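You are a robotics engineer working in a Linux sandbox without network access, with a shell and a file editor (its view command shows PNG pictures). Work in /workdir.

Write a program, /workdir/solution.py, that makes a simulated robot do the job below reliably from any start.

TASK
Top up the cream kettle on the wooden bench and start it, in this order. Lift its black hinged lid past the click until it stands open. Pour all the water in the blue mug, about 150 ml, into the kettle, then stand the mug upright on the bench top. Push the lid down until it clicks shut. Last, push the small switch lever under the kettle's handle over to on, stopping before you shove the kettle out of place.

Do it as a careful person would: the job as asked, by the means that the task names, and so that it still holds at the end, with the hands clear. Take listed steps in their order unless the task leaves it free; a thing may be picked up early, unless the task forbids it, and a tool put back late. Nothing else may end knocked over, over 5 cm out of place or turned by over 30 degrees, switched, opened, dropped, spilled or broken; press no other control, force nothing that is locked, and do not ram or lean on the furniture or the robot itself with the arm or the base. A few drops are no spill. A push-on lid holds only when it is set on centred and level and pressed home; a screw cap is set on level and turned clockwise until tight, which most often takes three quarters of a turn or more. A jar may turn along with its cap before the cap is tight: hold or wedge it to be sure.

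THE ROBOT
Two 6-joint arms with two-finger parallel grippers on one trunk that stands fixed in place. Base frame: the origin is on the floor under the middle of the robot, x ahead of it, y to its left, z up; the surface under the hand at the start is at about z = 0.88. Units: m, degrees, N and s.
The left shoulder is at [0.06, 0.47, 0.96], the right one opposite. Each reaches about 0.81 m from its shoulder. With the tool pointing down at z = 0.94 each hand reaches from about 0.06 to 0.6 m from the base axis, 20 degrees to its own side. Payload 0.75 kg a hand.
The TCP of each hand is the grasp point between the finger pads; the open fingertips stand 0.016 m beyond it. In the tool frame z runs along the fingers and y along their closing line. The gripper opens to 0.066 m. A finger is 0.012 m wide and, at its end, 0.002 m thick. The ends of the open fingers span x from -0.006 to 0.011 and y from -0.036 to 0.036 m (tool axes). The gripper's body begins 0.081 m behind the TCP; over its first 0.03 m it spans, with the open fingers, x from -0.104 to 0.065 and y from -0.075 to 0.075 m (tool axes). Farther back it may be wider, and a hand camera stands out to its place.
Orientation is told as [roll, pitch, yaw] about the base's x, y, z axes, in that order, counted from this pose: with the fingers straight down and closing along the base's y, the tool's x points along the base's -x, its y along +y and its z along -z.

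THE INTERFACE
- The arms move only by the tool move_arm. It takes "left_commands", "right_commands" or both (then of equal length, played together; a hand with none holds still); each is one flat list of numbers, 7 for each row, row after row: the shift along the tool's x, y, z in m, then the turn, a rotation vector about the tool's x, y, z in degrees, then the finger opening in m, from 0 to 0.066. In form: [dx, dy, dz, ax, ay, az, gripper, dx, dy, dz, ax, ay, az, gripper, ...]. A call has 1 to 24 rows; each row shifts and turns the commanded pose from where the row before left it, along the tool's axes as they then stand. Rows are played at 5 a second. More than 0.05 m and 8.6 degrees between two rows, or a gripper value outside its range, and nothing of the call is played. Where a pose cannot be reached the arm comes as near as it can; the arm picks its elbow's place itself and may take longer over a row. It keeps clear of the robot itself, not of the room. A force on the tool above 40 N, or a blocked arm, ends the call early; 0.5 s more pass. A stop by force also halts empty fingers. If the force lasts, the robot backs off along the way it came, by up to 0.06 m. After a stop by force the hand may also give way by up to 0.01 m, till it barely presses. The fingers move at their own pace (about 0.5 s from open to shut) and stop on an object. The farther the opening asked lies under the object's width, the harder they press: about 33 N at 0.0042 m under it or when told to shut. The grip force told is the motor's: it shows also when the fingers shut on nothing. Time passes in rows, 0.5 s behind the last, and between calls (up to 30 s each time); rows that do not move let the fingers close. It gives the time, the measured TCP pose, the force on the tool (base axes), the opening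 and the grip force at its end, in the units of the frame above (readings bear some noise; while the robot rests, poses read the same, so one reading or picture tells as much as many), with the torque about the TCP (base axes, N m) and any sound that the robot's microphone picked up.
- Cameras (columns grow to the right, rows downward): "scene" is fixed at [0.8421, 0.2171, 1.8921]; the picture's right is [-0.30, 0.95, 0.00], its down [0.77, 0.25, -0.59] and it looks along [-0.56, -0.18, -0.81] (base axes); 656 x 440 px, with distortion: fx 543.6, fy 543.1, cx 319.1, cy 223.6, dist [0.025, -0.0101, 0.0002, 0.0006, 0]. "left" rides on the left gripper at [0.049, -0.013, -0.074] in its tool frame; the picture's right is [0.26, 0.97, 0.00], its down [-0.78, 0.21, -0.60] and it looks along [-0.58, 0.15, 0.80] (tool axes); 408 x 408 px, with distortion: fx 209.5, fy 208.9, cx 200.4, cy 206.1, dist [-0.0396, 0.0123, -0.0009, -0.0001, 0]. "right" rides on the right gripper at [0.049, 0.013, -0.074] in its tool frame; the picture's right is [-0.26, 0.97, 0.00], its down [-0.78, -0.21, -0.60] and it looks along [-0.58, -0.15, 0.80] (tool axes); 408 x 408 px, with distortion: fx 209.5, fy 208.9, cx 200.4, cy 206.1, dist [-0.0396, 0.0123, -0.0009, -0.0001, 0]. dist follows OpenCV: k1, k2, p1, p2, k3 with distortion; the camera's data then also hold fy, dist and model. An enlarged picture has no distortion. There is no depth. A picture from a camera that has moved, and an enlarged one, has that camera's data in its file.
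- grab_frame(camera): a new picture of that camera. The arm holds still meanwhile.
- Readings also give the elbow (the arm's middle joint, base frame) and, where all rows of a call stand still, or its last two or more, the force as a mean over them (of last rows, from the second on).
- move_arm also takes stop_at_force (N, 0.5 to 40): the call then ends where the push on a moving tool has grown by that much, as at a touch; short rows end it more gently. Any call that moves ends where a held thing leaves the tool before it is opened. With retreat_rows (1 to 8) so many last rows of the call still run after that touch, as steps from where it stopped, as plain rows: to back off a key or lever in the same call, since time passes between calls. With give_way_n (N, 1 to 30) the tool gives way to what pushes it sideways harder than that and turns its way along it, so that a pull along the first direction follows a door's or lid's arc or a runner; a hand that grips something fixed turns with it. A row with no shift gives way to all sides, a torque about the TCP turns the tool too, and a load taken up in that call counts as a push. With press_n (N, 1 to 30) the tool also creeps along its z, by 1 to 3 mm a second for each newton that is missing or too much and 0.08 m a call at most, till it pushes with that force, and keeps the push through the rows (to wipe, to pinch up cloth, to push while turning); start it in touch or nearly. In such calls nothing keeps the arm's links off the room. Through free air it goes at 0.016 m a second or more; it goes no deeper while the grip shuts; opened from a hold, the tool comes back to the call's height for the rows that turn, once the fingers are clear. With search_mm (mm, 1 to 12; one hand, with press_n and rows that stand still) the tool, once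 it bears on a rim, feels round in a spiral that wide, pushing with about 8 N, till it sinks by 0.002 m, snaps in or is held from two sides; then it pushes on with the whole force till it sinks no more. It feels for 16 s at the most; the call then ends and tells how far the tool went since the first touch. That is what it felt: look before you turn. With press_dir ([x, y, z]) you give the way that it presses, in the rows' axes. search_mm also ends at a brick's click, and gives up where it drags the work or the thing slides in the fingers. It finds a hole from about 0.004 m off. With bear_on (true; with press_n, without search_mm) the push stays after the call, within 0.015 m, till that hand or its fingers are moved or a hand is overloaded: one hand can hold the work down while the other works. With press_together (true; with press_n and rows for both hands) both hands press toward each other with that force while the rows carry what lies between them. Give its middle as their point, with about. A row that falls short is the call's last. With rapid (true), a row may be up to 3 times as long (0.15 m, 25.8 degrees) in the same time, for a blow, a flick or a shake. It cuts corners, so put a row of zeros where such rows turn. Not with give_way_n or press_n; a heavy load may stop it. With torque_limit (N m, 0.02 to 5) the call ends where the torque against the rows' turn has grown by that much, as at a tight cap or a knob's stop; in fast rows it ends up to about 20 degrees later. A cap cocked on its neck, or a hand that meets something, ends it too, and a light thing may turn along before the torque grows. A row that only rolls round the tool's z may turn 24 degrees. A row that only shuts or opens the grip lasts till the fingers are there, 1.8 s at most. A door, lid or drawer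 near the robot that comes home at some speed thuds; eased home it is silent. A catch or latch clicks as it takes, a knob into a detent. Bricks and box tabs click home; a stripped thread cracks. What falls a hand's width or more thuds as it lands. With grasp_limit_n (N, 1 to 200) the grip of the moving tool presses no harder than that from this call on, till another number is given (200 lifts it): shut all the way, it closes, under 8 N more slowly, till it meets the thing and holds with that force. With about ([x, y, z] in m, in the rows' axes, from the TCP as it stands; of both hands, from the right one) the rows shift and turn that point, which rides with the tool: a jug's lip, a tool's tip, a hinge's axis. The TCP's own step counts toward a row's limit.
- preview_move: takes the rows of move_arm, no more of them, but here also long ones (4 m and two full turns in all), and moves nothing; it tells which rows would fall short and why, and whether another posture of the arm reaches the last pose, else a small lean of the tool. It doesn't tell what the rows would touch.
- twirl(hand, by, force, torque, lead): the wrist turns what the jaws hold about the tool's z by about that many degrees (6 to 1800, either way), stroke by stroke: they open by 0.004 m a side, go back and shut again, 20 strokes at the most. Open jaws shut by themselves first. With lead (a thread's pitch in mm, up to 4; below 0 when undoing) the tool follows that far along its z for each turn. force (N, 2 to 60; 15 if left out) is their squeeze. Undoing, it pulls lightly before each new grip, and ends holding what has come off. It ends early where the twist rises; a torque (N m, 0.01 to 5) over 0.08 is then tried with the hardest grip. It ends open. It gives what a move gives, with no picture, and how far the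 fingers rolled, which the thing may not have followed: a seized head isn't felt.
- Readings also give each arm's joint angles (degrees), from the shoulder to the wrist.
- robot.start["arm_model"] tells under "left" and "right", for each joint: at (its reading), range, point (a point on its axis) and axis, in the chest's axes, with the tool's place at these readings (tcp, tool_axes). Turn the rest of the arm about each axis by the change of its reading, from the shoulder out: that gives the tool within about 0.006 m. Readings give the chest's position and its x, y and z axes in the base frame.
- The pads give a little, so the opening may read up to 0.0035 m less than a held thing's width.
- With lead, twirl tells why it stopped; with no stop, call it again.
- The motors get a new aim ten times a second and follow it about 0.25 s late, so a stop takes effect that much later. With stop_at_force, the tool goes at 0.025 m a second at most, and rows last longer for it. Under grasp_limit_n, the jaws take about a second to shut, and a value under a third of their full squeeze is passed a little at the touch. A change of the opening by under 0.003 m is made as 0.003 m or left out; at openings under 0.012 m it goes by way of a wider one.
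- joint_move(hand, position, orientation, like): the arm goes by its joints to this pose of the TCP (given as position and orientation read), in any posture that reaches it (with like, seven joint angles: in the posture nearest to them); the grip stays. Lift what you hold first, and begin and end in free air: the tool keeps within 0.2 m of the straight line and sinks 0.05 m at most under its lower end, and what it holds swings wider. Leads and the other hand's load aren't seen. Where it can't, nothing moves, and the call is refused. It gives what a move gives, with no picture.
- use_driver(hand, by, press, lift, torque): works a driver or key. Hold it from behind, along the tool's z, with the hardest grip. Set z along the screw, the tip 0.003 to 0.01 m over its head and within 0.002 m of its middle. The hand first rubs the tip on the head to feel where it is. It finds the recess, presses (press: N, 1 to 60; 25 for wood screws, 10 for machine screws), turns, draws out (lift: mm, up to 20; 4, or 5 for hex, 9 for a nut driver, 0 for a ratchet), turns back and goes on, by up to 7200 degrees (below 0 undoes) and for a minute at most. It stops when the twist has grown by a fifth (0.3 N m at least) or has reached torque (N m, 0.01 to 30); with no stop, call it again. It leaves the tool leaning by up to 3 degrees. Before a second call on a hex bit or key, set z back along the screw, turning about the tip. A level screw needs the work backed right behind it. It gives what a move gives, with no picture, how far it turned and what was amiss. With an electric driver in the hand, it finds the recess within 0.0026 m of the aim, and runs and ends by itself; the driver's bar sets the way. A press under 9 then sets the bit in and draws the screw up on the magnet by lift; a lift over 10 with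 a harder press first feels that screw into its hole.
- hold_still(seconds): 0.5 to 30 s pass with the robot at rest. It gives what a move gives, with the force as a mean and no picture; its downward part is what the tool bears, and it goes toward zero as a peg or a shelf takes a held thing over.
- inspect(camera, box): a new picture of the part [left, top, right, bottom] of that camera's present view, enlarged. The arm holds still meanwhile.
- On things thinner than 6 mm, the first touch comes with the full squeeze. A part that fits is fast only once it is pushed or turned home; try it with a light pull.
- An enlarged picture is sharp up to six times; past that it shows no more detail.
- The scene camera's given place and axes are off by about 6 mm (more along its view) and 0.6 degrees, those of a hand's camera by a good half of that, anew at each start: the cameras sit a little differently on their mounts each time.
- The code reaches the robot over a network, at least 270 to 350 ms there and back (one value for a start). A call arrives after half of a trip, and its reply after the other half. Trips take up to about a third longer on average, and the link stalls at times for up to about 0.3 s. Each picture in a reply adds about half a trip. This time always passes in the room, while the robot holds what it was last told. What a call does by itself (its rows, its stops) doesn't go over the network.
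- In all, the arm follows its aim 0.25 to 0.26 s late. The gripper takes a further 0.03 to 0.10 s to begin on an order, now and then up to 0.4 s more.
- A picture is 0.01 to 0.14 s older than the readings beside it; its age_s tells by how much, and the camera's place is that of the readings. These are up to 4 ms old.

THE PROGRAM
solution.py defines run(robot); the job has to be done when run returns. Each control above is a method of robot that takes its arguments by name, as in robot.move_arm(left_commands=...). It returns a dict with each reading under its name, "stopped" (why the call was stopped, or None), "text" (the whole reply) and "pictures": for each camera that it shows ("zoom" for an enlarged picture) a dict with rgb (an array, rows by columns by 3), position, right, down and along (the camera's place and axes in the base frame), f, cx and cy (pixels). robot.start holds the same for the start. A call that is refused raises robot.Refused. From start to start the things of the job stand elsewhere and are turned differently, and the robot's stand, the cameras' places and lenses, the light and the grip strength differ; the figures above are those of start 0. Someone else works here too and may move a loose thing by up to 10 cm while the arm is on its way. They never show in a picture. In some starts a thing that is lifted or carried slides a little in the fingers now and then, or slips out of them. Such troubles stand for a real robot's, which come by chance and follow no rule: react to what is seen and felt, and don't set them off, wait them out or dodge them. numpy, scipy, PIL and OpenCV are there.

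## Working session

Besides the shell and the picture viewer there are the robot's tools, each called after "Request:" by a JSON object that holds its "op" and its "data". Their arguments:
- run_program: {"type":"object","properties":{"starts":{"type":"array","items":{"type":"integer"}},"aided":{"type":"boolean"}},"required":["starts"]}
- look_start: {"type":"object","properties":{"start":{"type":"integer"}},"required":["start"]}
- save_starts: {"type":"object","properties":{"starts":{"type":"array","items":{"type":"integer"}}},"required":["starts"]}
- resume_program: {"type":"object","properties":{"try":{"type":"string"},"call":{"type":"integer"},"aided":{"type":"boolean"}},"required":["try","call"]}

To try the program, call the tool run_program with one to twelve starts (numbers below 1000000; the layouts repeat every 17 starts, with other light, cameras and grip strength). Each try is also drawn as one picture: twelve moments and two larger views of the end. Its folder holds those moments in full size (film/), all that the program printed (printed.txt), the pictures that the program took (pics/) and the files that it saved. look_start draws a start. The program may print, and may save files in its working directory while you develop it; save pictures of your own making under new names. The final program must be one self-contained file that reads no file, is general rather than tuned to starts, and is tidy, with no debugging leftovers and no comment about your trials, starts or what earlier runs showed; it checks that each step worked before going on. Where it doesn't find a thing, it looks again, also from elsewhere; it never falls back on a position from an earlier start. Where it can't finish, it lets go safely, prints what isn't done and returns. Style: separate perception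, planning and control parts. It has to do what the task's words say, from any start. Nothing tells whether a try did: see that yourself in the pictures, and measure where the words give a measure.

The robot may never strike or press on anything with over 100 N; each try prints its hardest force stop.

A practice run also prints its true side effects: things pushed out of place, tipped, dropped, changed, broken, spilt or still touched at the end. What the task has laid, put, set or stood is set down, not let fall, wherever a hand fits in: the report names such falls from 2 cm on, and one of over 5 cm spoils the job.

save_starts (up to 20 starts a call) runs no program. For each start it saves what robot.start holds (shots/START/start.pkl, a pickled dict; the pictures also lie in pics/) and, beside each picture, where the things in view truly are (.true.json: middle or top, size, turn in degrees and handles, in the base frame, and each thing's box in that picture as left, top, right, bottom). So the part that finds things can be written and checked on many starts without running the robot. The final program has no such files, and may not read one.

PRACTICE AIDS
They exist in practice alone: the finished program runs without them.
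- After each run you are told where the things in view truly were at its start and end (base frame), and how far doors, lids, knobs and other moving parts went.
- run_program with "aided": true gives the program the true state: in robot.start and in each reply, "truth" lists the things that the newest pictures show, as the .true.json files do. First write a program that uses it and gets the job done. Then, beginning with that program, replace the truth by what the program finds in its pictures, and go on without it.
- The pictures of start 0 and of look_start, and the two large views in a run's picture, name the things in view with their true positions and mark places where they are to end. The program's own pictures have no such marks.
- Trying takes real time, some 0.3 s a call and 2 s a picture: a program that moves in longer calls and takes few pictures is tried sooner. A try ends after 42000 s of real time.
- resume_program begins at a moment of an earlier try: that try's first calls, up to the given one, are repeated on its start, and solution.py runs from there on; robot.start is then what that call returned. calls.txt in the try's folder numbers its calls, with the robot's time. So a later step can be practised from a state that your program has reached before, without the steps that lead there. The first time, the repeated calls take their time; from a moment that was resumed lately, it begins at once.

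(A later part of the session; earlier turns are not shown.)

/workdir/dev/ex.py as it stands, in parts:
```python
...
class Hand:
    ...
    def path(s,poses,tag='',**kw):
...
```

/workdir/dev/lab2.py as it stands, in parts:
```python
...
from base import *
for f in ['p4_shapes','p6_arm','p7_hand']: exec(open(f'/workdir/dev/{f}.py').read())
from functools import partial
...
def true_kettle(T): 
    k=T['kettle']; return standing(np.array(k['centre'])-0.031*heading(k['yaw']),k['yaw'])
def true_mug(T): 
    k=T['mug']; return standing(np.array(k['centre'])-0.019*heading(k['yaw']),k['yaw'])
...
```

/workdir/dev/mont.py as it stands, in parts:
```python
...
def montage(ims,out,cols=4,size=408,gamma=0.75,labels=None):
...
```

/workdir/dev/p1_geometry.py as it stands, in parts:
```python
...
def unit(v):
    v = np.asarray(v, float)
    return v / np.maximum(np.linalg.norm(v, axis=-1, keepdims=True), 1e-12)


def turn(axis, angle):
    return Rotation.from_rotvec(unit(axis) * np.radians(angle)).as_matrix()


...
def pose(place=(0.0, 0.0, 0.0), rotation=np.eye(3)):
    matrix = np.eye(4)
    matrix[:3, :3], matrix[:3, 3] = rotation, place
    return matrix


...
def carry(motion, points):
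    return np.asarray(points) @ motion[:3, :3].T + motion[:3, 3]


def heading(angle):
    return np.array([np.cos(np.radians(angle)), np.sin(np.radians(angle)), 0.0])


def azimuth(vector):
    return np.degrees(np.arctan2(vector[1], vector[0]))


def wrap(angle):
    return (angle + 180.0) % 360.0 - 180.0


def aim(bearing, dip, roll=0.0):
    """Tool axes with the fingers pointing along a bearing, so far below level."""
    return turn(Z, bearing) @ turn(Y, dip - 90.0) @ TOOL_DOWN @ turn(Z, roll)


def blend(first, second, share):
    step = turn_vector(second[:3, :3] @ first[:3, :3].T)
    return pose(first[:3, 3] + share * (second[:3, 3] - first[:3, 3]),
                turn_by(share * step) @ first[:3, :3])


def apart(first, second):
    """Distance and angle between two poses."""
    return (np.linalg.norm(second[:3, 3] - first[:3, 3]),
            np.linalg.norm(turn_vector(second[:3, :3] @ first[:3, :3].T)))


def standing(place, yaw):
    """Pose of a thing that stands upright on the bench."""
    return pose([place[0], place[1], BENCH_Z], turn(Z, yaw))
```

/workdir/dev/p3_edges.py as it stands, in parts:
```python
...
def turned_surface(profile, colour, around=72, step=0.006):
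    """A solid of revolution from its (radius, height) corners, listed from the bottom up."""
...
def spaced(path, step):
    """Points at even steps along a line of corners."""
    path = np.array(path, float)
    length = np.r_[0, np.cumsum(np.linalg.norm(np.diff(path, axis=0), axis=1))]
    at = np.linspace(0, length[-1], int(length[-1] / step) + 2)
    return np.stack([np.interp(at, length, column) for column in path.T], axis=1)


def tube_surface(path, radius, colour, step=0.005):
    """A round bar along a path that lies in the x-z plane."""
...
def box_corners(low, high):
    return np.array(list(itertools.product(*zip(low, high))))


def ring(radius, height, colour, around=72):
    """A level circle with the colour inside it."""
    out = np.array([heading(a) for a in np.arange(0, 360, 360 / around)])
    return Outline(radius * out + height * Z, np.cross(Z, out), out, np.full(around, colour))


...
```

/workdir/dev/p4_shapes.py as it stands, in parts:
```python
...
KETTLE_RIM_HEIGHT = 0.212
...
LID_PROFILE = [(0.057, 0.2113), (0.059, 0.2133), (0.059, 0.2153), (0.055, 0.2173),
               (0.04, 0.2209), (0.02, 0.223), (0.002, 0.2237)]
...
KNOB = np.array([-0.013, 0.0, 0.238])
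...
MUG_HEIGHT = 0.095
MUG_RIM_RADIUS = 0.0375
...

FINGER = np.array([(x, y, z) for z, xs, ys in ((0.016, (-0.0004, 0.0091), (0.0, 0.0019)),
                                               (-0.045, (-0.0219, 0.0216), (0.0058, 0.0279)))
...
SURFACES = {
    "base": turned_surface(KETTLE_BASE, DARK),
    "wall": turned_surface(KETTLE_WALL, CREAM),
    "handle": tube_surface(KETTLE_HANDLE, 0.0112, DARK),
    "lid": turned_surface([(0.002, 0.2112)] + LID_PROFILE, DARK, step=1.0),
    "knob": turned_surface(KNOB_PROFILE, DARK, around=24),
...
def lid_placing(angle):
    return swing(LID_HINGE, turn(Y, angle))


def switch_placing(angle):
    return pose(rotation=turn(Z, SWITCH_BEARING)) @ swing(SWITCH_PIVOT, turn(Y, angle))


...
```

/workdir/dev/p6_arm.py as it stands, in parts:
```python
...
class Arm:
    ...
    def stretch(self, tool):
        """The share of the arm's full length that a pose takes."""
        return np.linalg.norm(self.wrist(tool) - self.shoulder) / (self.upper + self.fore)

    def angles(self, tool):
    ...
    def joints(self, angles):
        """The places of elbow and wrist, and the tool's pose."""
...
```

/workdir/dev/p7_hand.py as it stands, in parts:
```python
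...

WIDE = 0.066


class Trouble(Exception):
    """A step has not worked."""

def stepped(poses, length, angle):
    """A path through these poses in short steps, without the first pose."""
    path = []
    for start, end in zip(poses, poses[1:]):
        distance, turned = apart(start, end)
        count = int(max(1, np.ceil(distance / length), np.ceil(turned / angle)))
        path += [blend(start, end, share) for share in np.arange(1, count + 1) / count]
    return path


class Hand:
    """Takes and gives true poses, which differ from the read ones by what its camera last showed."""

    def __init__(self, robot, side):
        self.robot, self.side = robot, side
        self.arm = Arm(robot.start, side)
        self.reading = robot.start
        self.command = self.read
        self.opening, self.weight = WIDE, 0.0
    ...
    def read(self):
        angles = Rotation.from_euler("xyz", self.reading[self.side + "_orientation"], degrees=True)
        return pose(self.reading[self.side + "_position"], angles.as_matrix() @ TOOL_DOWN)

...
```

View /workdir/tmp/a.png

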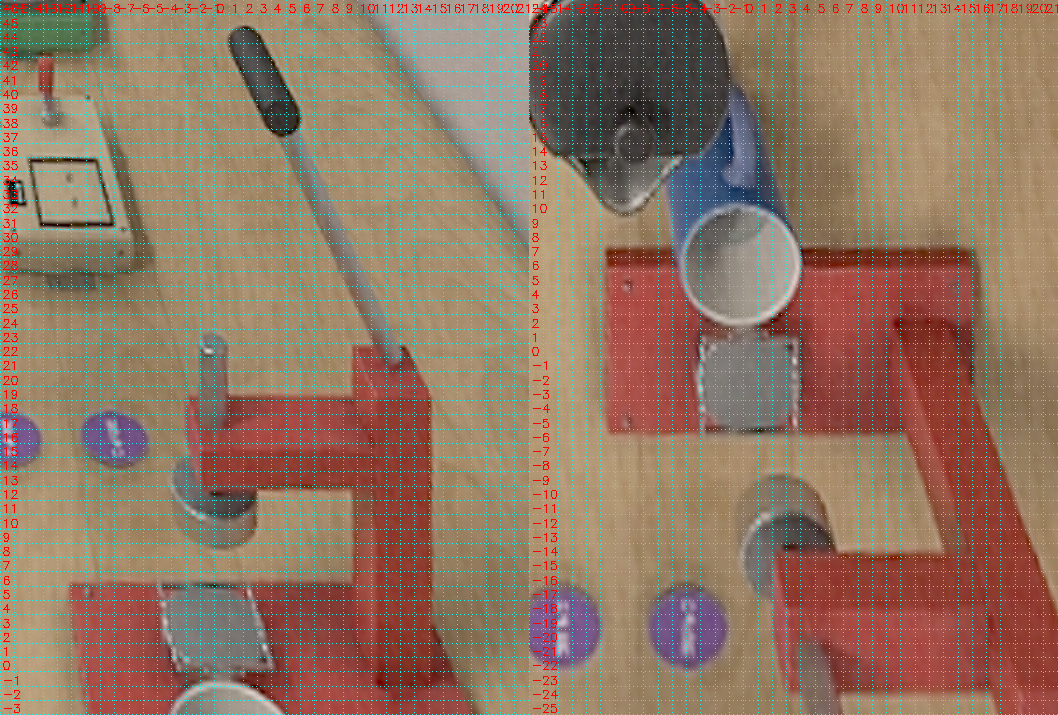

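View /workdir/tmp/b.png

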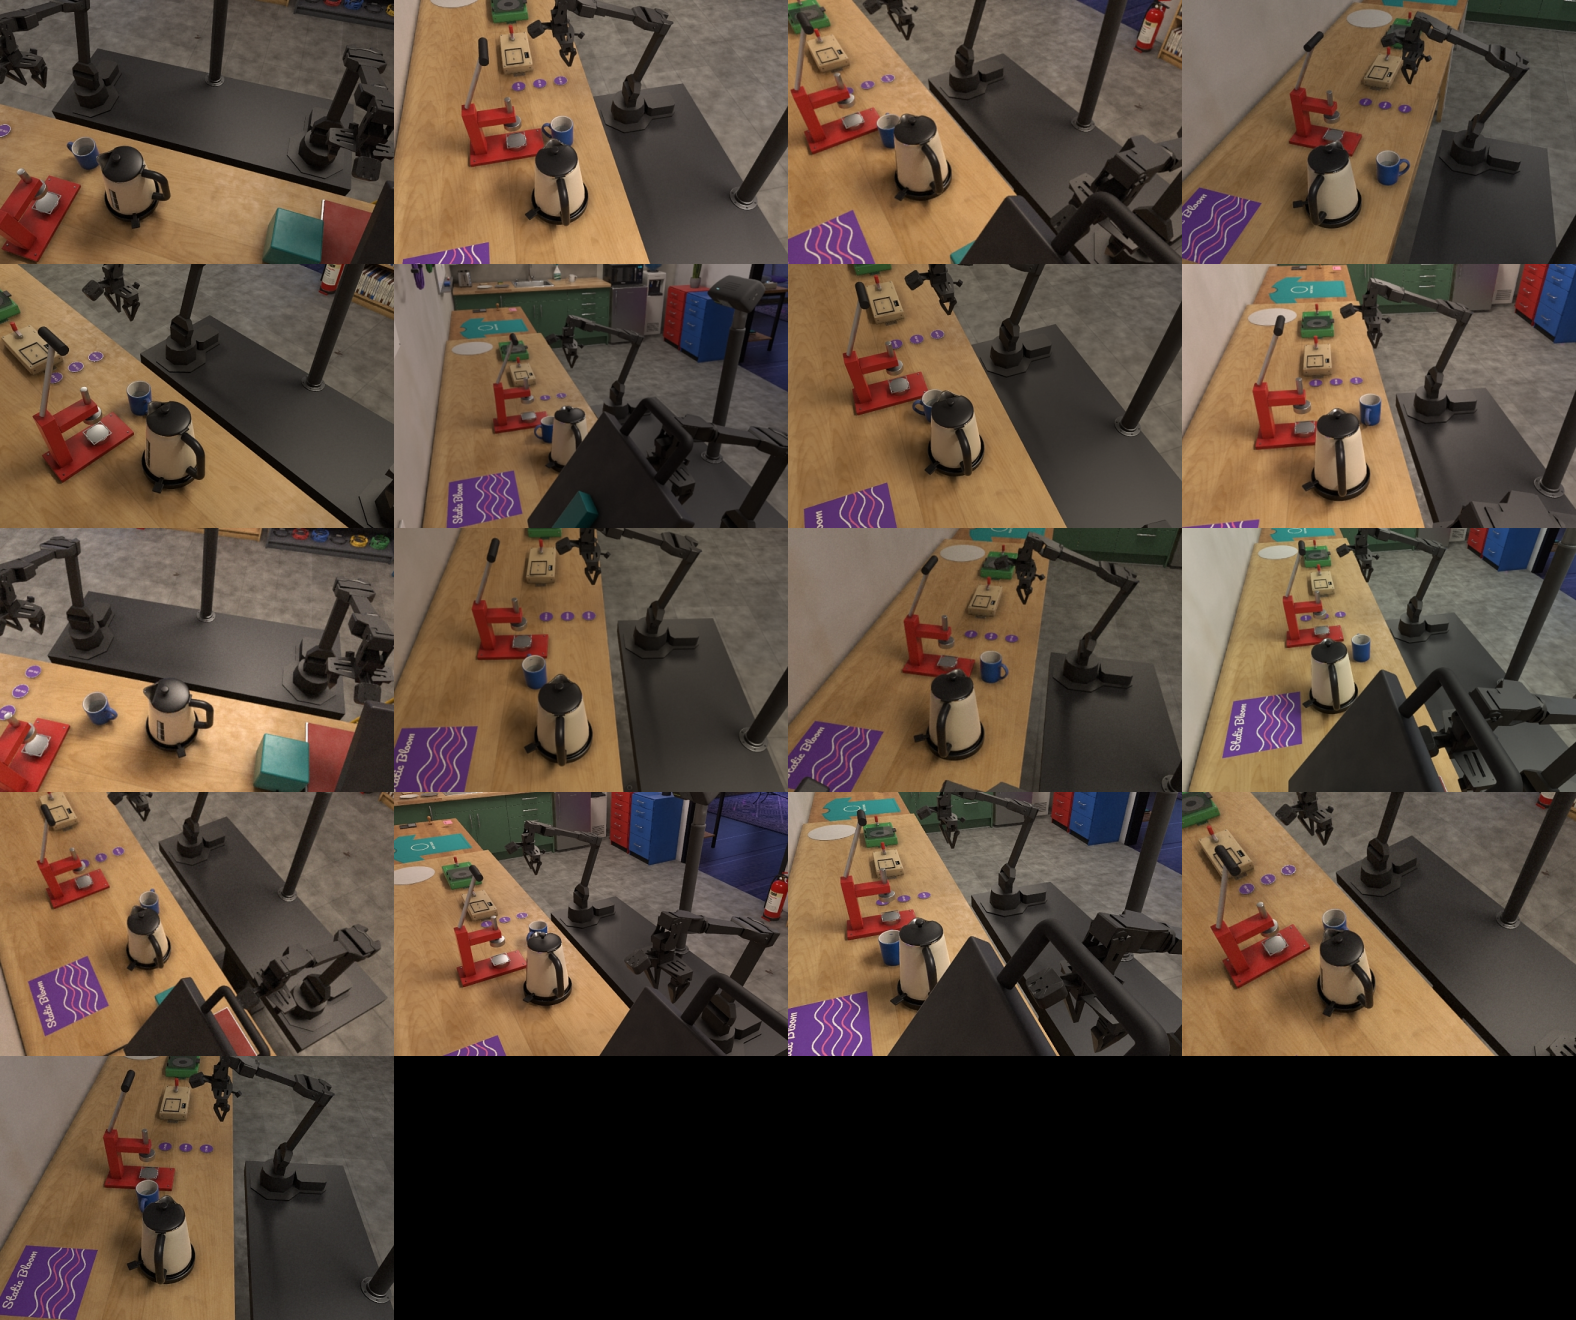

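```bash
cd /workdir; python3 - <<'E'
import sys; sys.path.insert(0,'dev')
from lab2 import *
L=pickle.load(open('runs/012_start0/log.pkl','rb')); M=pickle.load(open('runs/012_start0/moves.pkl','rb'))
L5=pickle.load(open('runs/005_start8/log.pkl','rb'))
print([list(l.keys()) for l in L5[6:7]])
montage([l['pic']['rgb'] for l in L5[6:14]],'tmp/a.png',cols=4,size=408,gamma=0.55)
E
```

```text
[['tag', 'side', 'pic', 'pose', 'q', 'g', 'truth']]
```

View /workdir/tmp/a.png

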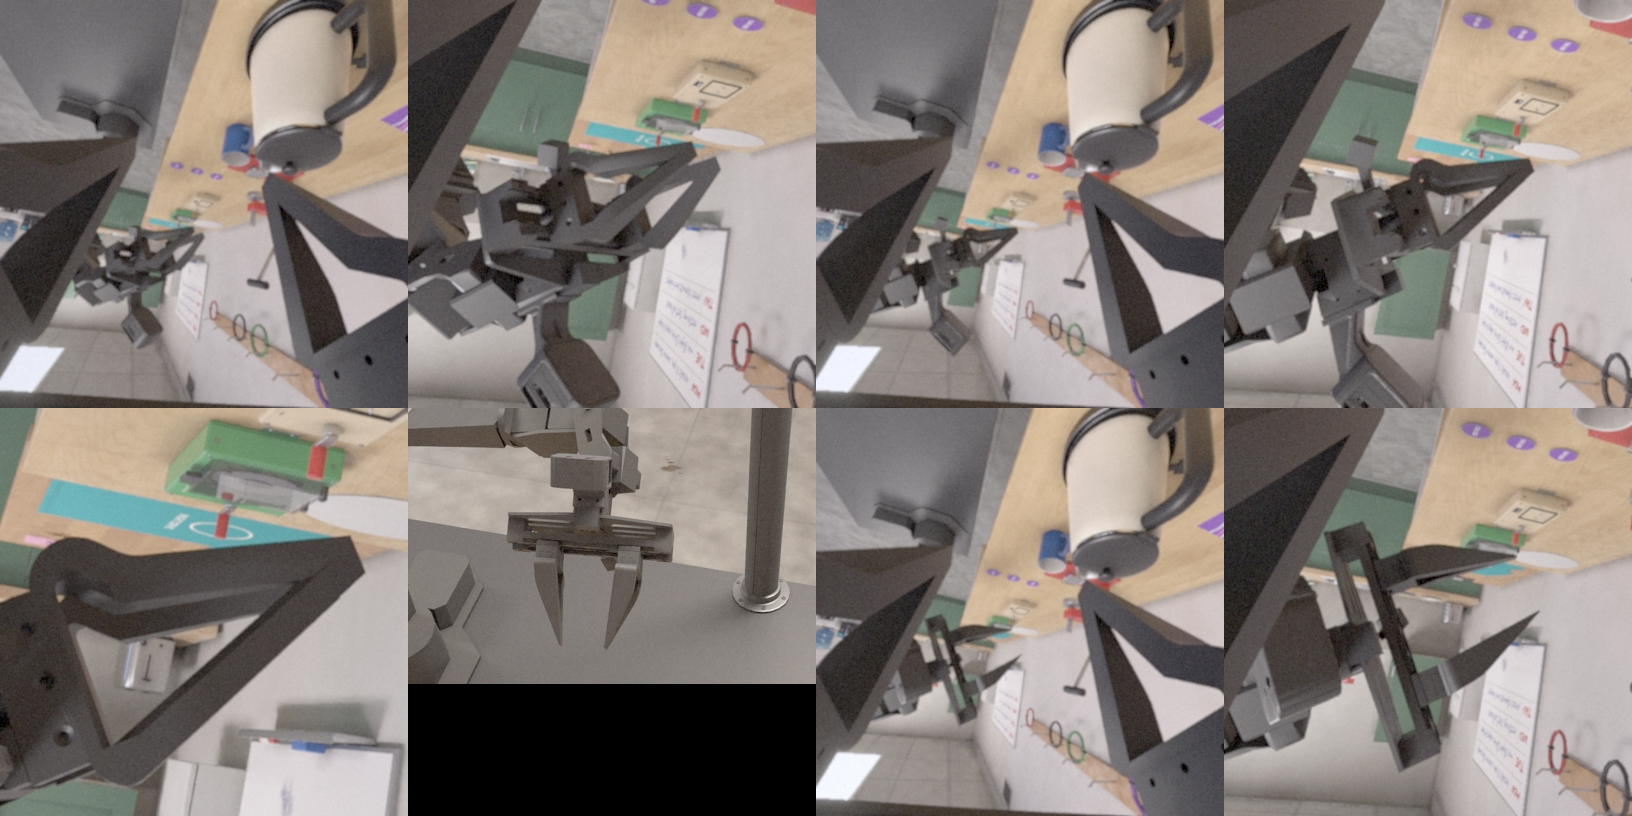

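```bash
cd /workdir/dev; cat >> p4_shapes.py <<'E'
E
python3 - <<'E'
s=open('/workdir/dev/p4_shapes.py').read()
s=s.replace("""FINGER = np.array(""","""PRESS_PLATE = ((-0.10, -0.06, 0.0), (0.16, 0.06, 0.015))
PRESS_COLUMN = ((0.10, -0.02, 0.015), (0.145, 0.02, 0.21))
PRESS_BEAM = ((-0.02, -0.02, 0.14), (0.10, 0.02, 0.18))
PRESS_STEEL = [((-0.033, -0.033, 0.015), (0.033, 0.033, 0.03)), ((-0.028, -0.028, 0.10), (0.028, 0.028, 0.125)),
               ((-0.01, -0.01, 0.125), (0.01, 0.01, 0.225))]
PRESS_LEVER = [(0.125, 0.0, 0.21), (0.015, 0.0, 0.45)]

FINGER = np.array(""")
open('/workdir/dev/p4_shapes.py','w').write(s)
s=open('/workdir/dev/p1_geometry.py').read()
s+='''

def placed(spot, point, rotation):
    """The pose with these axes that brings a spot of its own frame to a point."""
    return pose(point - rotation @ spot, rotation)


def stepped(poses, length, angle):
    """A path through these poses in short steps, without the first pose."""
    path = []
    for start, end in zip(poses, poses[1:]):
        distance, turned = apart(start, end)
        count = int(max(1, np.ceil(distance / length), np.ceil(turned / angle)))
        path += [blend(start, end, share) for share in np.arange(1, count + 1) / count]
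    return path
'''
open('/workdir/dev/p1_geometry.py','w').write(s)
s=open('/workdir/dev/p7_hand.py').read()
i=s.index('def stepped'); j=s.index('class Hand')
s=s[:i]+s[j:]
s=s.replace("WIDE = 0.066\n\n\n","")
open('/workdir/dev/p7_hand.py','w').write(s)
E
cat > p6b_plan.py <<'E'
# ---------------------------------------------------------------------------
# Planning: room round the hand, and the poses of each step.
# ---------------------------------------------------------------------------

WIDE = 0.066
PAD = np.array([0.004, 0.0, 0.008])
TIP = np.array([0.0045, 0.0, 0.016])
TIP_EDGE = np.array([0.009, 0.0, 0.016])
HAND_BOXES = [((-0.037, -0.075, -0.111), (0.037, 0.075, -0.078)),
              ((0.037, -0.024, -0.095), (0.065, 0.024, -0.072)),
              ((-0.104, -0.025, -0.135), (-0.037, 0.025, -0.081)),
              ((-0.025, -0.03, -0.23), (0.025, 0.03, -0.111))]
MUG_HANDLE_BOX = ((0.039, -0.007, 0.017), (0.077, 0.007, 0.087))
POUR_STAGES = [(10, 0.11), (28, 0.06), (42, 0.03), (52, 0.027), (62, 0.025), (74, 0.023), (88, 0.02), (108, 0.016)]


def thinned(*clouds, cell=0.01):
    points = np.concatenate(clouds)
    return points[np.unique(np.round(points / cell), axis=0, return_index=True)[1]]


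def surface_points(*surfaces):
    return thinned(*(surface.first[:, :3] for surface in surfaces))


def box_points(low, high):
    axes = [np.linspace(a, b, int((b - a) / 0.015) + 2) for a, b in zip(low, high)]
    return np.stack(np.meshgrid(*axes), axis=-1).reshape(-1, 3)


KETTLE_POINTS = thinned(surface_points(SURFACES["base"], SURFACES["wall"], SURFACES["handle"]),
                        ring(0.059, KETTLE_RIM_HEIGHT, DARK).points,
                        spaced([(-0.04, 0.043, 0.212), (-0.08, 0.0, 0.212), (-0.04, -0.043, 0.212)], 0.008))
LID_POINTS = thinned(surface_points(turned_surface(LID_PROFILE, DARK)), surface_points(SURFACES["knob"]) + KNOB * X)
MUG_POINTS = surface_points(SURFACES["mug"], SURFACES["mug handle"])
PRESS_POINTS = np.concatenate([box_points(*box) for box in [PRESS_PLATE, PRESS_COLUMN, PRESS_BEAM, *PRESS_STEEL]]
                              + [surface_points(tube_surface(PRESS_LEVER, 0.012, DARK))])


def obstacles(kettle, lid, press, mug=None):
    """Points on everything that a hand has to keep clear of."""
    things = [(kettle, KETTLE_POINTS), (kettle @ lid_placing(lid), LID_POINTS), (press, PRESS_POINTS), (mug, MUG_POINTS)]
    return np.concatenate([carry(at, points) for at, points in things if at is not None])


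def box_gap(points, low, high):
    return np.sqrt((np.maximum(np.maximum(low - points, points - high), 0) ** 2).sum(1).min())


def mug_gap(mug, points):
    local = carry(inv(mug), points)
    beside = np.hypot(local[:, 0], local[:, 1]) - 0.039
    beyond = np.abs(local[:, 2] - MUG_HEIGHT / 2) - MUG_HEIGHT / 2
    return min(np.hypot(np.maximum(beside, 0), np.maximum(beyond, 0)).min(), box_gap(local, *MUG_HANDLE_BOX))


def clearance(arm, tool, points, opening=WIDE, tips=True):
    """The least distance from hand and forearm to these points and to the bench."""
    half = opening / 2
    boxes = HAND_BOXES + [((-0.03, -half - 0.031, -0.078), (0.03, half + 0.031, -0.04))]
    if tips:
        boxes.append(((-0.015, -half - 0.016, -0.04), (0.018, half + 0.016, 0.016)))
    local = carry(inv(tool), points)
    elbow, wrist, _ = arm.joints(arm.angles(tool))
    share = np.clip((points - elbow) @ (wrist - elbow) / arm.fore ** 2, 0, 1)
    forearm = np.linalg.norm(points - elbow - share[:, None] * (wrist - elbow), axis=1).min() - 0.03
    lowest = carry(tool, np.concatenate([box_corners(*box) for box in boxes]))[:, 2].min()
    return min(forearm, lowest - BENCH_Z, *(box_gap(local, *box) for box in boxes))


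def strain(arm, tool):
    """Zero for an easy posture, and above one near the ends of the arm's range."""
    _, _, elbow, roll, bend, spin = arm.angles(tool)
    return max(0.0, (arm.stretch(tool) - 0.85) / 0.11, (elbow - 125) / 30, (abs(roll) - 110) / 50,
               (bend - 90) / 30, (25 - bend) / 18, (abs(spin) - 125) / 40)


def tightness(gap, ample):
    """Zero with ample room, and above one where less than a third of it is left."""
    return max(0.0, 1.5 * (1 - gap / ample))


def cost(*burdens):
    return sum(burden ** 2 + 20 * max(burden - 1, 0) for burden in burdens)


def rim_hold(arm, kettle, above=0.0, back=0.0):
    """Shut fingers lying across the rim, in front of the lid."""
    spot = carry(kettle, [-0.049, -0.001, KETTLE_RIM_HEIGHT])
    bearing = arm.bearing(spot) + np.clip(wrap(azimuth(kettle[:, 0]) - 52 - arm.bearing(spot)), -12, 12)
    return placed(TIP_EDGE, spot + above * Z - back * heading(bearing), aim(bearing, 27))


def knob_hold(arm, kettle, angle):
    """Pads on the knob of a lid at this angle; on its way it only pivots between them."""
    level = aim(arm.bearing(carry(kettle, KNOB)), 20)
    lid = kettle @ lid_placing(angle)
    closing = lid[:3, :3] @ kettle[:3, :3].T @ level[:, 1]
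    along = unit(level[:, 2] - closing * (closing @ level[:, 2]))
    return placed(PAD, carry(lid, KNOB), np.c_[np.cross(closing, along), closing, along])


def wall_pinch(mug, bearing, dip):
    """Pads on the mug's wall, on its right side as seen along the bearing."""
    depth = np.interp(dip, [35, 60], [0.016, 0.024])
    chord = depth / np.tan(np.radians(dip - 11.6)) + 0.0095 * np.sin(np.radians(dip))
    edge = (mug[:3, 3] + (MUG_RIM_RADIUS - 0.002) * heading(bearing - 90) + (MUG_HEIGHT - depth) * Z
            + (chord / 2 - 0.0095 * np.sin(np.radians(dip))) * heading(bearing))
    return placed(TIP_EDGE, edge, aim(bearing, dip))


def pour_path(kettle, held, lip_angle, direction):
    """Tool poses that tip a held mug over the kettle, with its lip as low as is safe."""
    lip = MUG_RIM_RADIUS * heading(lip_angle) + MUG_HEIGHT * Z
    top = carry(kettle, KETTLE_POINTS[KETTLE_POINTS[:, 2] > 0.15])
    path = []
    for tilt, before in POUR_STAGES:
        point = carry(kettle, (KETTLE_RIM_HEIGHT + 0.028) * Z) - before * heading(direction)
        mug = placed(lip, point, turn(heading(direction + 90), tilt) @ turn(Z, direction - lip_angle))
        while mug_gap(mug, top) < 0.018:
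            mug = pose(0.003 * Z) @ mug
        path.append(mug @ inv(held))
    return path


class Pouring(NamedTuple):
    cost: float
    lip_angle: float
    direction: float


def plan_pouring(arm, kettle, points, held):
    """The side of the rim to pour over, and the bearing to pour along."""
    opposite = azimuth(-inv(held)[:3, 3])
    plans = []
    for aside, swerve in itertools.product((-20, 0, 20), (-15, 0, 15, 30)):
        lip_angle, direction = opposite + aside, arm.bearing(kettle[:3, 3]) + 90 + swerve + aside
        path = pour_path(kettle, held, lip_angle, direction)
        drop = (path[3] @ held @ pose(MUG_RIM_RADIUS * heading(lip_angle)) @ pose(MUG_HEIGHT * Z))[2, 3] - BENCH_Z - KETTLE_RIM_HEIGHT
        burden = cost(max(strain(arm, tool) for tool in path), abs(aside) / 45, max(drop - 0.04, 0) / 0.05,
                      tightness(min(clearance(arm, tool, points, 0.01) for tool in path), 0.04))
        plans.append(Pouring(burden, lip_angle, direction))
    return min(plans)


def plan_pinch(arm, mug, kettle, points):
    """The grip on the mug that is clear of everything and pours best."""
    options = []
    for swerve, dip in itertools.product(range(-75, 61, 15), (38, 46, 54)):
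        bearing = arm.bearing(mug[:3, 3]) + swerve
        handle = wrap(azimuth(mug[:, 0]) - bearing + 90)
        tool = wall_pinch(mug, bearing, dip)
        above = [pose(height * Z) @ tool for height in (0.0, 0.06)]
        room = min(clearance(arm, at, points, 0.035) for at in above)
        burden = cost(max(strain(arm, at) for at in above), tightness(room, 0.045), abs(swerve) / 120, (54 - dip) / 40,
                      max(0.0, 62 - abs(handle + 12)) / 17, max(0.0, abs(handle) - 110) / 70)
        options.append((burden, swerve, dip, tool, handle, room))
    options.sort(key=lambda option: option[0])
    scored = [(o[0] + plan_pouring(arm, kettle, points, inv(o[3]) @ mug).cost, *o) for o in options[:6]]
    return min(scored, key=lambda o: o[0])


def switch_touch(kettle, rotation, above):
    return placed(TIP_EDGE, carry(kettle @ switch_placing(0), [0.113, 0.0, 0.042 + above]), rotation)


def plan_switch(arm, kettle, points):
    """Tool axes with which the fingertips come down on the switch."""
    spot = switch_touch(kettle, np.eye(3), 0.0)[:3, 3]
    options = []
    for swerve, dip, roll in itertools.product(range(-45, 16, 7), (25, 32, 39, 46, 53, 60), range(-90, 91, 30)):
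        rotation = aim(arm.bearing(spot) + swerve, dip, roll)
        tools = [switch_touch(kettle, rotation, above) for above in (-0.012, 0.03)]
        burden = max(strain(arm, tool) for tool in tools)
        if burden < 1.3:
            room = min(clearance(arm, tool, points, 0.0, tips=False) for tool in tools)
            options.append((cost(burden, tightness(room, 0.03), abs(roll) / 200), swerve, dip, roll, room, burden, rotation))
    return min(options, key=lambda option: option[0])
E
sed -i "s/for f in \['p4_shapes','p6_arm','p7_hand'\]/for f in ['p4_shapes','p6_arm','p6b_plan','p7_hand']/; /^PAD=/d; /^def placed/d" lab2.py
cat >> lab2.py <<'E'
def load(s):
    st=pickle.load(open(f'/workdir/shots/{s}/start.pkl','rb')); T={t['name']:t for t in json.load(open(f'/workdir/shots/{s}/pics/000_scene.true.json'))['things']}
    return st,T
def true_press(T): return standing(T['badge press ram']['centre'],0)
E
cat > tplan.py <<'E'
from lab2 import *
print(len(KETTLE_POINTS),len(LID_POINTS),len(PRESS_POINTS))
for s in range(17):
    st,T=load(s); K=true_kettle(T); M=true_mug(T); P=true_press(T); R=Arm(st,'right'); L=Arm(st,'left'); t=time.time()
    pts=obstacles(K,82,P); o=plan_pinch(R,M,K,pts); held=inv(o[4])@M; pl=plan_pouring(R,K,pts,held); path=pour_path(K,held,pl.lip_angle,pl.direction)
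    A=np.array([R.angles(p) for p in path]); t1=time.time()-t
    sw=plan_switch(L,K,obstacles(K,0,P,M))
    print(s,'%.2f %.2f sw %d dip %d h %d room %.3f'%(o[0],o[1],o[2],o[3],o[5],o[6]),'| pour aside %d swerve %d str %.2f room %.3f'%(wrap(pl.lip_angle-azimuth(-inv(held)[:3,3])),pl.direction-R.bearing(K[:3,3])-90,max(R.stretch(p) for p in path),min(clearance(R,p,pts,0.01) for p in path)),A[[0,-1],3:].round().ravel(),'| sw',np.round(sw[:6],3),'%.1f %.1f'%(t1,time.time()-t-t1))
E
python3 tplan.py
```

```text
1346 199 1467
0 6.77 0.30 sw 45 dip 38 h -77 room 0.062 | pour aside -20 swerve 10 str 0.92 room 0.008 [  33.   58.  -56. -111.   48.    6.] | sw [  1.966 -31.     32.    -90.      0.015   1.01 ] 0.8 0.4
1 8.50 0.14 sw -15 dip 46 h 58 room 0.069 | pour aside -20 swerve 10 str 0.92 room 0.005 [  26.   66.  -53. -108.   60.    4.] | sw [  0.85  -31.     32.    -90.      0.016   0.415] 0.8 0.6
2 10.32 1.65 sw -75 dip 38 h 33 room 0.034 | pour aside -20 swerve 10 str 0.97 room 0.008 [  29.   64.  -50. -109.   46.    3.] | sw [  1.102 -38.     32.    -90.      0.016   0.651] 0.8 0.6
3 11.41 0.10 sw -30 dip 46 h -81 room 0.069 | pour aside 0 swerve 0 str 0.90 room 0.001 [  -2.   52.  -11. -119.   71.   23.] | sw [  1.244 -38.     32.    -90.      0.016   0.752] 0.8 0.5
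4 11.31 0.13 sw 30 dip 46 h 120 room 0.060 | pour aside 0 swerve 0 str 0.89 room 0.001 [  -2.   51.  -11. -120.   72.   23.] | sw [  1.454 -31.     32.    -90.      0.012   0.674] 0.8 0.5
5 8.47 0.10 sw -30 dip 46 h 104 room 0.058 | pour aside -20 swerve 10 str 0.92 room 0.005 [  26.   66.  -53. -108.   60.    3.] | sw [  0.851 -31.     32.    -90.      0.016   0.416] 0.8 0.6
6 7.84 0.10 sw -30 dip 46 h 72 room 0.050 | pour aside -20 swerve 9 str 0.93 room 0.006 [  25.   67.  -51. -107.   59.    3.] | sw [  0.717 -38.     39.    -90.      0.027   0.703] 0.8 0.6
7 11.30 0.12 sw 30 dip 46 h 110 room 0.069 | pour aside 0 swerve 0 str 0.89 room 0.001 [  -2.   51.  -11. -120.   71.   23.] | sw [  1.442 -31.     32.    -90.      0.012   0.654] 0.8 0.5
8 11.51 0.09 sw 15 dip 46 h 123 room 0.068 | pour aside 0 swerve 0 str 0.91 room 0.001 [  -2.   53.  -11. -119.   70.   22.] | sw [  0.171 -45.     39.    -60.      0.024   0.063] 0.8 0.7
9 9.51 0.41 sw -60 dip 38 h 53 room 0.071 | pour aside -20 swerve -5 str 0.92 room 0.004 [ 18.  49. -36. -99.  62.  -9.] | sw [  0.227 -45.     39.    -60.      0.024   0.182] 0.8 0.7
10 7.79 0.16 sw -15 dip 46 h -123 room 0.069 | pour aside 0 swerve 0 str 0.96 room 0.007 [  -3.   56.  -10. -119.   68.   19.] | sw [  0.827 -38.     32.    -90.      0.016   0.386] 0.9 0.7
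11 12.50 0.18 sw 45 dip 46 h -79 room 0.065 | pour aside 0 swerve 0 str 0.96 room 0.001 [  -3.   59.   -9. -118.   67.   18.] | sw [  7.22  -38.     32.    -90.      0.016   1.248] 0.8 0.4
12 20.02 0.06 sw 15 dip 46 h -91 room 0.069 | pour aside 0 swerve 0 str 1.00 room 0.001 [  -4.   71.   -9. -117.   64.   15.] | sw [  1.643 -38.     32.    -90.      0.012   0.78 ] 0.9 0.6
13 16.47 0.06 sw 15 dip 46 h 72 room 0.069 | pour aside 0 swerve 0 str 0.98 room 0.001 [  -3.   64.   -9. -118.   65.   16.] | sw [  0.515 -45.     39.    -90.      0.024   0.456] 0.8 0.7
14 14.91 1.12 sw 30 dip 38 h -64 room 0.024 | pour aside 0 swerve 0 str 0.96 room 0.000 [  -4.   50.   -7. -123.   57.   21.] | sw [  1.687 -38.     32.    -90.      0.011   0.76 ] 0.8 0.6
15 9.48 0.26 sw 15 dip 54 h 144 room 0.068 | pour aside 0 swerve 15 str 0.97 room 0.007 [   8.   71.  -28. -125.   67.   33.] | sw [  1.633 -31.     32.    -90.      0.014   0.899] 0.9 0.4
16 4.10 0.75 sw -60 dip 38 h -150 room 0.043 | pour aside 0 swerve 15 str 0.96 room 0.014 [  17.   50.  -32. -142.   48.   44.] | sw [  0.905 -38.     32.    -90.      0.016   0.477] 1.1 0.6
```

```bash
cd /workdir/dev; cat > t2.py <<'E'
from lab2 import *
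for s,dip in ((3,46),(3,38),(12,38)):
    st,T=load(s); K=true_kettle(T); M=true_mug(T); P=true_press(T); R=Arm(st,'right')
    tool=wall_pinch(M,T['mug']['yaw']+90-90,dip); held=inv(tool)@M; opp=azimuth(-inv(held)[:3,3]*[1,1,0]); opp=azimuth(-inv(held)[:3,3])
    for sw in (-15,0,15,30):
        path=pour_path(K,held,opp,R.bearing(K[:3,3])+90+sw); print(s,dip,sw)
        for (tilt,_),p in zip(POUR_STAGES,path):
            if tilt in (28,42,74,88,108):
              print('  ',tilt,'lip h %.3f'%((p@held@pose(MUG_RIM_RADIUS*heading(opp)+MUG_HEIGHT*Z))[2,3]-1.092),'str %.2f'%R.stretch(p),R.angles(p)[3:].round(),'body',np.round([box_gap(carry(inv(p)@K,KETTLE_POINTS),*b) for b in HAND_BOXES],3),'lid',np.round([box_gap(carry(inv(p)@K@lid_placing(82),LID_POINTS),*b) for b in HAND_BOXES],3))
        if s==3 and dip==38 and sw==0: break
E
python3 t2.py | head -60
```

```text
3 46 -15
   28 lip h 0.043 str 0.88 [-43.  63.  21.] body [0.064 0.083 0.136 0.117] lid [0.064 0.15  0.096 0.111]
   42 lip h 0.064 str 0.92 [-56.  73.  17.] body [0.08  0.1   0.159 0.134] lid [0.027 0.115 0.066 0.08 ]
   74 lip h 0.031 str 0.89 [-85.  78.  17.] body [0.03  0.076 0.1   0.085] lid [0.008 0.09  0.    0.034]
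   88 lip h 0.028 str 0.88 [-96.  80.  14.] body [0.02  0.07  0.078 0.072] lid [0.008 0.082 0.    0.031]
   108 lip h 0.028 str 0.86 [-112.   83.   10.] body [0.001 0.06  0.052 0.053] lid [0.004 0.069 0.004 0.038]
3 46 0
   28 lip h 0.037 str 0.88 [-29.  51.   2.] body [0.056 0.075 0.13  0.108] lid [0.066 0.156 0.086 0.113]
   42 lip h 0.061 str 0.90 [-47.  57.   6.] body [0.076 0.093 0.156 0.129] lid [0.035 0.123 0.065 0.087]
   74 lip h 0.028 str 0.83 [-87.  59.  21.] body [0.027 0.069 0.097 0.082] lid [0.024 0.106 0.004 0.052]
   88 lip h 0.028 str 0.82 [-101.   64.   22.] body [0.02  0.069 0.078 0.072] lid [0.024 0.098 0.005 0.05 ]
   108 lip h 0.028 str 0.79 [-119.   71.   23.] body [0.001 0.06  0.052 0.053] lid [0.023 0.086 0.017 0.056]
3 46 15
   28 lip h 0.037 str 0.91 [-10.  46. -23.] body [0.056 0.079 0.131 0.108] lid [0.065 0.148 0.079 0.112]
   42 lip h 0.058 str 0.89 [-31.  44. -13.] body [0.07  0.088 0.153 0.124] lid [0.043 0.126 0.063 0.093]
   74 lip h 0.028 str 0.79 [-91.  40.  23.] body [0.026 0.065 0.097 0.082] lid [0.038 0.117 0.017 0.07 ]
   88 lip h 0.028 str 0.77 [-111.   46.   32.] body [0.02  0.066 0.078 0.072] lid [0.039 0.11  0.019 0.069]
   108 lip h 0.028 str 0.73 [-133.   58.   38.] body [0.001 0.06  0.052 0.053] lid [0.042 0.101 0.033 0.076]
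3 46 30
   28 lip h 0.037 str 0.95 [ 10.  51. -46.] body [0.056 0.086 0.134 0.11 ] lid [0.062 0.136 0.071 0.107]
   42 lip h 0.058 str 0.90 [ -6.  38. -41.] body [0.07  0.091 0.153 0.122] lid [0.05  0.122 0.064 0.098]
   74 lip h 0.028 str 0.77 [-98.  19.  29.] body [0.023 0.064 0.097 0.078] lid [0.053 0.122 0.032 0.086]
   88 lip h 0.028 str 0.73 [-131.   29.   51.] body [0.016 0.063 0.078 0.07 ] lid [0.055 0.118 0.037 0.088]
   108 lip h 0.028 str 0.69 [-154.   48.   58.] body [0.001 0.056 0.052 0.053] lid [0.06  0.114 0.052 0.095]
3 38 -15
   28 lip h 0.043 str 0.84 [-50.  53.  29.] body [0.055 0.075 0.132 0.109] lid [0.07  0.156 0.098 0.117]
   42 lip h 0.064 str 0.88 [-62.  63.  25.] body [0.071 0.091 0.153 0.125] lid [0.033 0.121 0.069 0.086]
   74 lip h 0.031 str 0.85 [-90.  70.  24.] body [0.026 0.071 0.096 0.08 ] lid [0.018 0.101 0.003 0.046]
   88 lip h 0.028 str 0.84 [-101.   73.   21.] body [0.017 0.068 0.076 0.069] lid [0.018 0.092 0.002 0.043]
   108 lip h 0.028 str 0.82 [-116.   76.   15.] body [0.    0.061 0.051 0.053] lid [0.014 0.076 0.011 0.048]
3 38 0
   28 lip h 0.037 str 0.84 [-34.  38.   8.] body [0.047 0.068 0.127 0.099] lid [0.073 0.161 0.09  0.121]
   42 lip h 0.061 str 0.85 [-53.  45.  14.] body [0.066 0.083 0.15  0.119] lid [0.042 0.129 0.07  0.094]
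   74 lip h 0.028 str 0.80 [-95.  51.  29.] body [0.023 0.065 0.093 0.078] lid [0.033 0.115 0.014 0.065]
   88 lip h 0.028 str 0.78 [-109.   56.   30.] body [0.017 0.065 0.076 0.069] lid [0.033 0.106 0.015 0.063]
   108 lip h 0.028 str 0.76 [-126.   64.   29.] body [0.    0.061 0.051 0.053] lid [0.033 0.093 0.026 0.067]
12 38 -15
   28 lip h 0.043 str 0.94 [-46.  58.  22.] body [0.055 0.075 0.132 0.109] lid [0.07  0.156 0.098 0.117]
   42 lip h 0.064 str 0.98 [-57.  68.  13.] body [0.071 0.091 0.153 0.125] lid [0.033 0.121 0.069 0.086]
   74 lip h 0.031 str 0.95 [-86.  68.  12.] body [0.026 0.071 0.096 0.08 ] lid [0.018 0.101 0.003 0.046]
   88 lip h 0.028 str 0.95 [-97.  69.   9.] body [0.017 0.068 0.076 0.069] lid [0.018 0.092 0.002 0.043]
   108 lip h 0.028 str 0.93 [-113.   69.    5.] body [0.    0.061 0.051 0.053] lid [0.014 0.077 0.011 0.048]
12 38 0
   28 lip h 0.037 str 0.94 [-30.  46.   2.] body [0.047 0.068 0.127 0.099] lid [0.073 0.161 0.09  0.121]
   42 lip h 0.061 str 0.95 [-46.  51.   3.] body [0.066 0.083 0.15  0.119] lid [0.042 0.129 0.07  0.094]
   74 lip h 0.028 str 0.90 [-89.  49.  19.] body [0.023 0.065 0.093 0.078] lid [0.033 0.115 0.014 0.065]
   88 lip h 0.028 str 0.89 [-104.   52.   21.] body [0.017 0.065 0.076 0.069] lid [0.034 0.107 0.015 0.063]
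   108 lip h 0.028 str 0.87 [-123.   57.   22.] body [0.    0.061 0.051 0.053] lid [0.033 0.093 0.026 0.067]
12 38 15
   28 lip h 0.037 str 0.97 [ -6.  45. -25.] body [0.046 0.074 0.126 0.098] lid [0.073 0.152 0.085 0.121]
   42 lip h 0.058 str 0.95 [-26.  39. -18.] body [0.061 0.08  0.147 0.114] lid [0.051 0.131 0.07  0.101]
   74 lip h 0.028 str 0.87 [-94.  29.  24.] body [0.019 0.06  0.093 0.076] lid [0.048 0.125 0.029 0.082]
   88 lip h 0.028 str 0.84 [-117.   35.   36.] body [0.014 0.063 0.076 0.069] lid [0.05  0.117 0.031 0.082]
   108 lip h 0.028 str 0.82 [-141.   46.   42.] body [0.    0.059 0.051 0.053] lid [0.052 0.107 0.044 0.087]
12 38 30
   28 lip h 0.037 str 1.01 [ 14.  58. -45.] body [0.047 0.081 0.129 0.101] lid [0.071 0.139 0.078 0.117]
   42 lip h 0.058 str 0.97 [  4.  38. -48.] body [0.061 0.084 0.148 0.112] lid [0.06  0.126 0.072 0.107]
   74 lip h 0.028 str 0.86 [-109.    9.   39.] body [0.018 0.062 0.093 0.072] lid [0.062 0.127 0.045 0.099]
   88 lip h 0.028 str 0.83 [-150.   21.   69.] body [0.012 0.061 0.076 0.066] lid [0.065 0.123 0.05  0.1  ]
   108 lip h 0.028 str 0.79 [-169.   39.   71.] body [0.    0.057 0.051 0.053] lid [0.07  0.119 0.063 0.105]
```

```bash
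cd /workdir/dev; python3 - <<'E'
s=open('p6b_plan.py').read()
i=s.index('POUR_STAGES ='); j=s.index('\n',i)
s=s[:i]+'''# The mug's tilt, how far its lip is short of the kettle's mouth, and the swerve that keeps the hand off the lid.
POUR_STAGES = [(10, 0.10, 0), (28, 0.055, 0), (42, 0.025, 0), (52, 0.022, 5), (62, 0.02, 10),
               (74, 0.018, 15), (88, 0.015, 17), (105, 0.012, 17)]
MOUTH = np.array([-0.008, 0.0, KETTLE_RIM_HEIGHT])'''+s[j:]
i=s.index('def pour_path'); j=s.index('def plan_pinch')
s=s[:i]+'''def lip_spot(lip_angle):
    return MUG_RIM_RADIUS * heading(lip_angle) + MUG_HEIGHT * Z


def pour_path(kettle, held, lip_angle, direction):
    """Tool poses that tip a held mug over the kettle, with its lip as low as is safe."""
    top = carry(kettle, KETTLE_POINTS[KETTLE_POINTS[:, 2] > 0.17])
    path = []
    for tilt, short, swerve in POUR_STAGES:
        bearing = direction + swerve
        mug = placed(lip_spot(lip_angle), carry(kettle, MOUTH) + 0.028 * Z - short * heading(bearing),
                     turn(heading(bearing + 90), tilt) @ turn(Z, bearing - lip_angle))
        while mug_gap(mug, top) < 0.018 or box_gap(carry(held @ inv(mug), top), *HAND_BOXES[0]) < 0.022:
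            mug = pose(0.003 * Z) @ mug
        path.append(mug @ inv(held))
    return path


class Pouring(NamedTuple):
    cost: float
    lip_angle: float
    direction: float


def plan_pouring(arm, kettle, points, held):
    """The side of the rim to pour over, and the bearing to pour along."""
    opposite = azimuth(-inv(held)[:3, 3])
    plans = []
    for aside, swerve in itertools.product((-20, 0, 20), (-10, 0, 10, 20)):
        lip_angle, direction = opposite + aside, arm.bearing(kettle[:3, 3]) + 90 + swerve + aside / 2
        path = pour_path(kettle, held, lip_angle, direction)
        drop = carry(inv(kettle) @ path[3] @ held, lip_spot(lip_angle))[2] - KETTLE_RIM_HEIGHT
        burden = cost(max(strain(arm, tool) for tool in path), abs(aside) / 45, max(drop - 0.04, 0) / 0.05,
                      tightness(min(clearance(arm, tool, points, 0.01) for tool in path), 0.035))
        plans.append(Pouring(burden, lip_angle, direction))
    return min(plans)


'''+s[j:]
open('p6b_plan.py','w').write(s)
E
python3 tplan.py | cut -d'|' -f1,2
```

```text
1346 199 1467
0 0.85 0.18 sw 45 dip 46 h -77 room 0.061 | pour aside 0 swerve 0 str 0.85 room 0.019 [  -1.   48.  -12. -131.   55.   38.] 
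1 0.58 0.14 sw -15 dip 46 h 58 room 0.069 | pour aside 0 swerve 0 str 0.81 room 0.024 [   0.   46.  -14. -130.   57.   38.] 
2 2.06 1.56 sw -75 dip 46 h 33 room 0.032 | pour aside 0 swerve 0 str 0.90 room 0.023 [  -3.   52.  -10. -130.   53.   37.] 
3 0.58 0.10 sw -30 dip 46 h -81 room 0.069 | pour aside 0 swerve 0 str 0.89 room 0.023 [  -2.   51.  -10. -130.   53.   37.] 
4 0.63 0.19 sw 15 dip 46 h 135 room 0.065 | pour aside 0 swerve 0 str 0.88 room 0.023 [  -2.   50.  -11. -131.   54.   38.] 
5 0.54 0.10 sw -30 dip 46 h 104 room 0.058 | pour aside 0 swerve 0 str 0.81 room 0.024 [   0.   46.  -14. -130.   57.   38.] 
6 0.54 0.10 sw -30 dip 46 h 72 room 0.050 | pour aside 0 swerve 0 str 0.83 room 0.024 [  -0.   47.  -13. -131.   56.   38.] 
7 0.65 0.12 sw 30 dip 46 h 110 room 0.069 | pour aside 0 swerve 0 str 0.88 room 0.022 [  -2.   50.  -11. -131.   54.   38.] 
8 0.64 0.09 sw 15 dip 46 h 123 room 0.068 | pour aside 0 swerve 0 str 0.90 room 0.022 [  -3.   52.  -10. -130.   53.   37.] 
9 0.87 0.41 sw -60 dip 38 h 53 room 0.071 | pour aside 0 swerve -10 str 0.88 room 0.022 [ -20.   39.   12. -129.   54.   33.] 
10 0.86 0.10 sw -30 dip 46 h -108 room 0.069 | pour aside 0 swerve 0 str 0.93 room 0.024 [  -3.   55.   -9. -130.   51.   36.] 
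11 1.01 0.30 sw 45 dip 38 h -79 room 0.058 | pour aside 0 swerve 0 str 0.91 room 0.022 [  -3.   42.   -8. -141.   43.   45.] 
12 4.40 0.06 sw 15 dip 46 h -91 room 0.069 | pour aside 20 swerve 0 str 0.97 room 0.022 [ -24.   63.   19. -143.   58.   58.] 
13 1.49 0.06 sw 15 dip 46 h 72 room 0.069 | pour aside 20 swerve 0 str 0.96 room 0.023 [ -24.   60.   20. -143.   60.   58.] 
14 2.34 1.12 sw 30 dip 38 h -64 room 0.024 | pour aside 0 swerve 0 str 0.95 room 0.023 [  -4.   48.   -7. -139.   40.   43.] 
15 0.82 0.18 sw 30 dip 46 h 129 room 0.064 | pour aside 0 swerve 0 str 0.86 room 0.020 [  -1.   49.  -12. -131.   55.   38.] 
16 2.53 0.71 sw -75 dip 46 h -135 room 0.034 | pour aside 0 swerve 0 str 0.96 room 0.024 [  -3.   54.  -10. -130.   52.   36.] 
```

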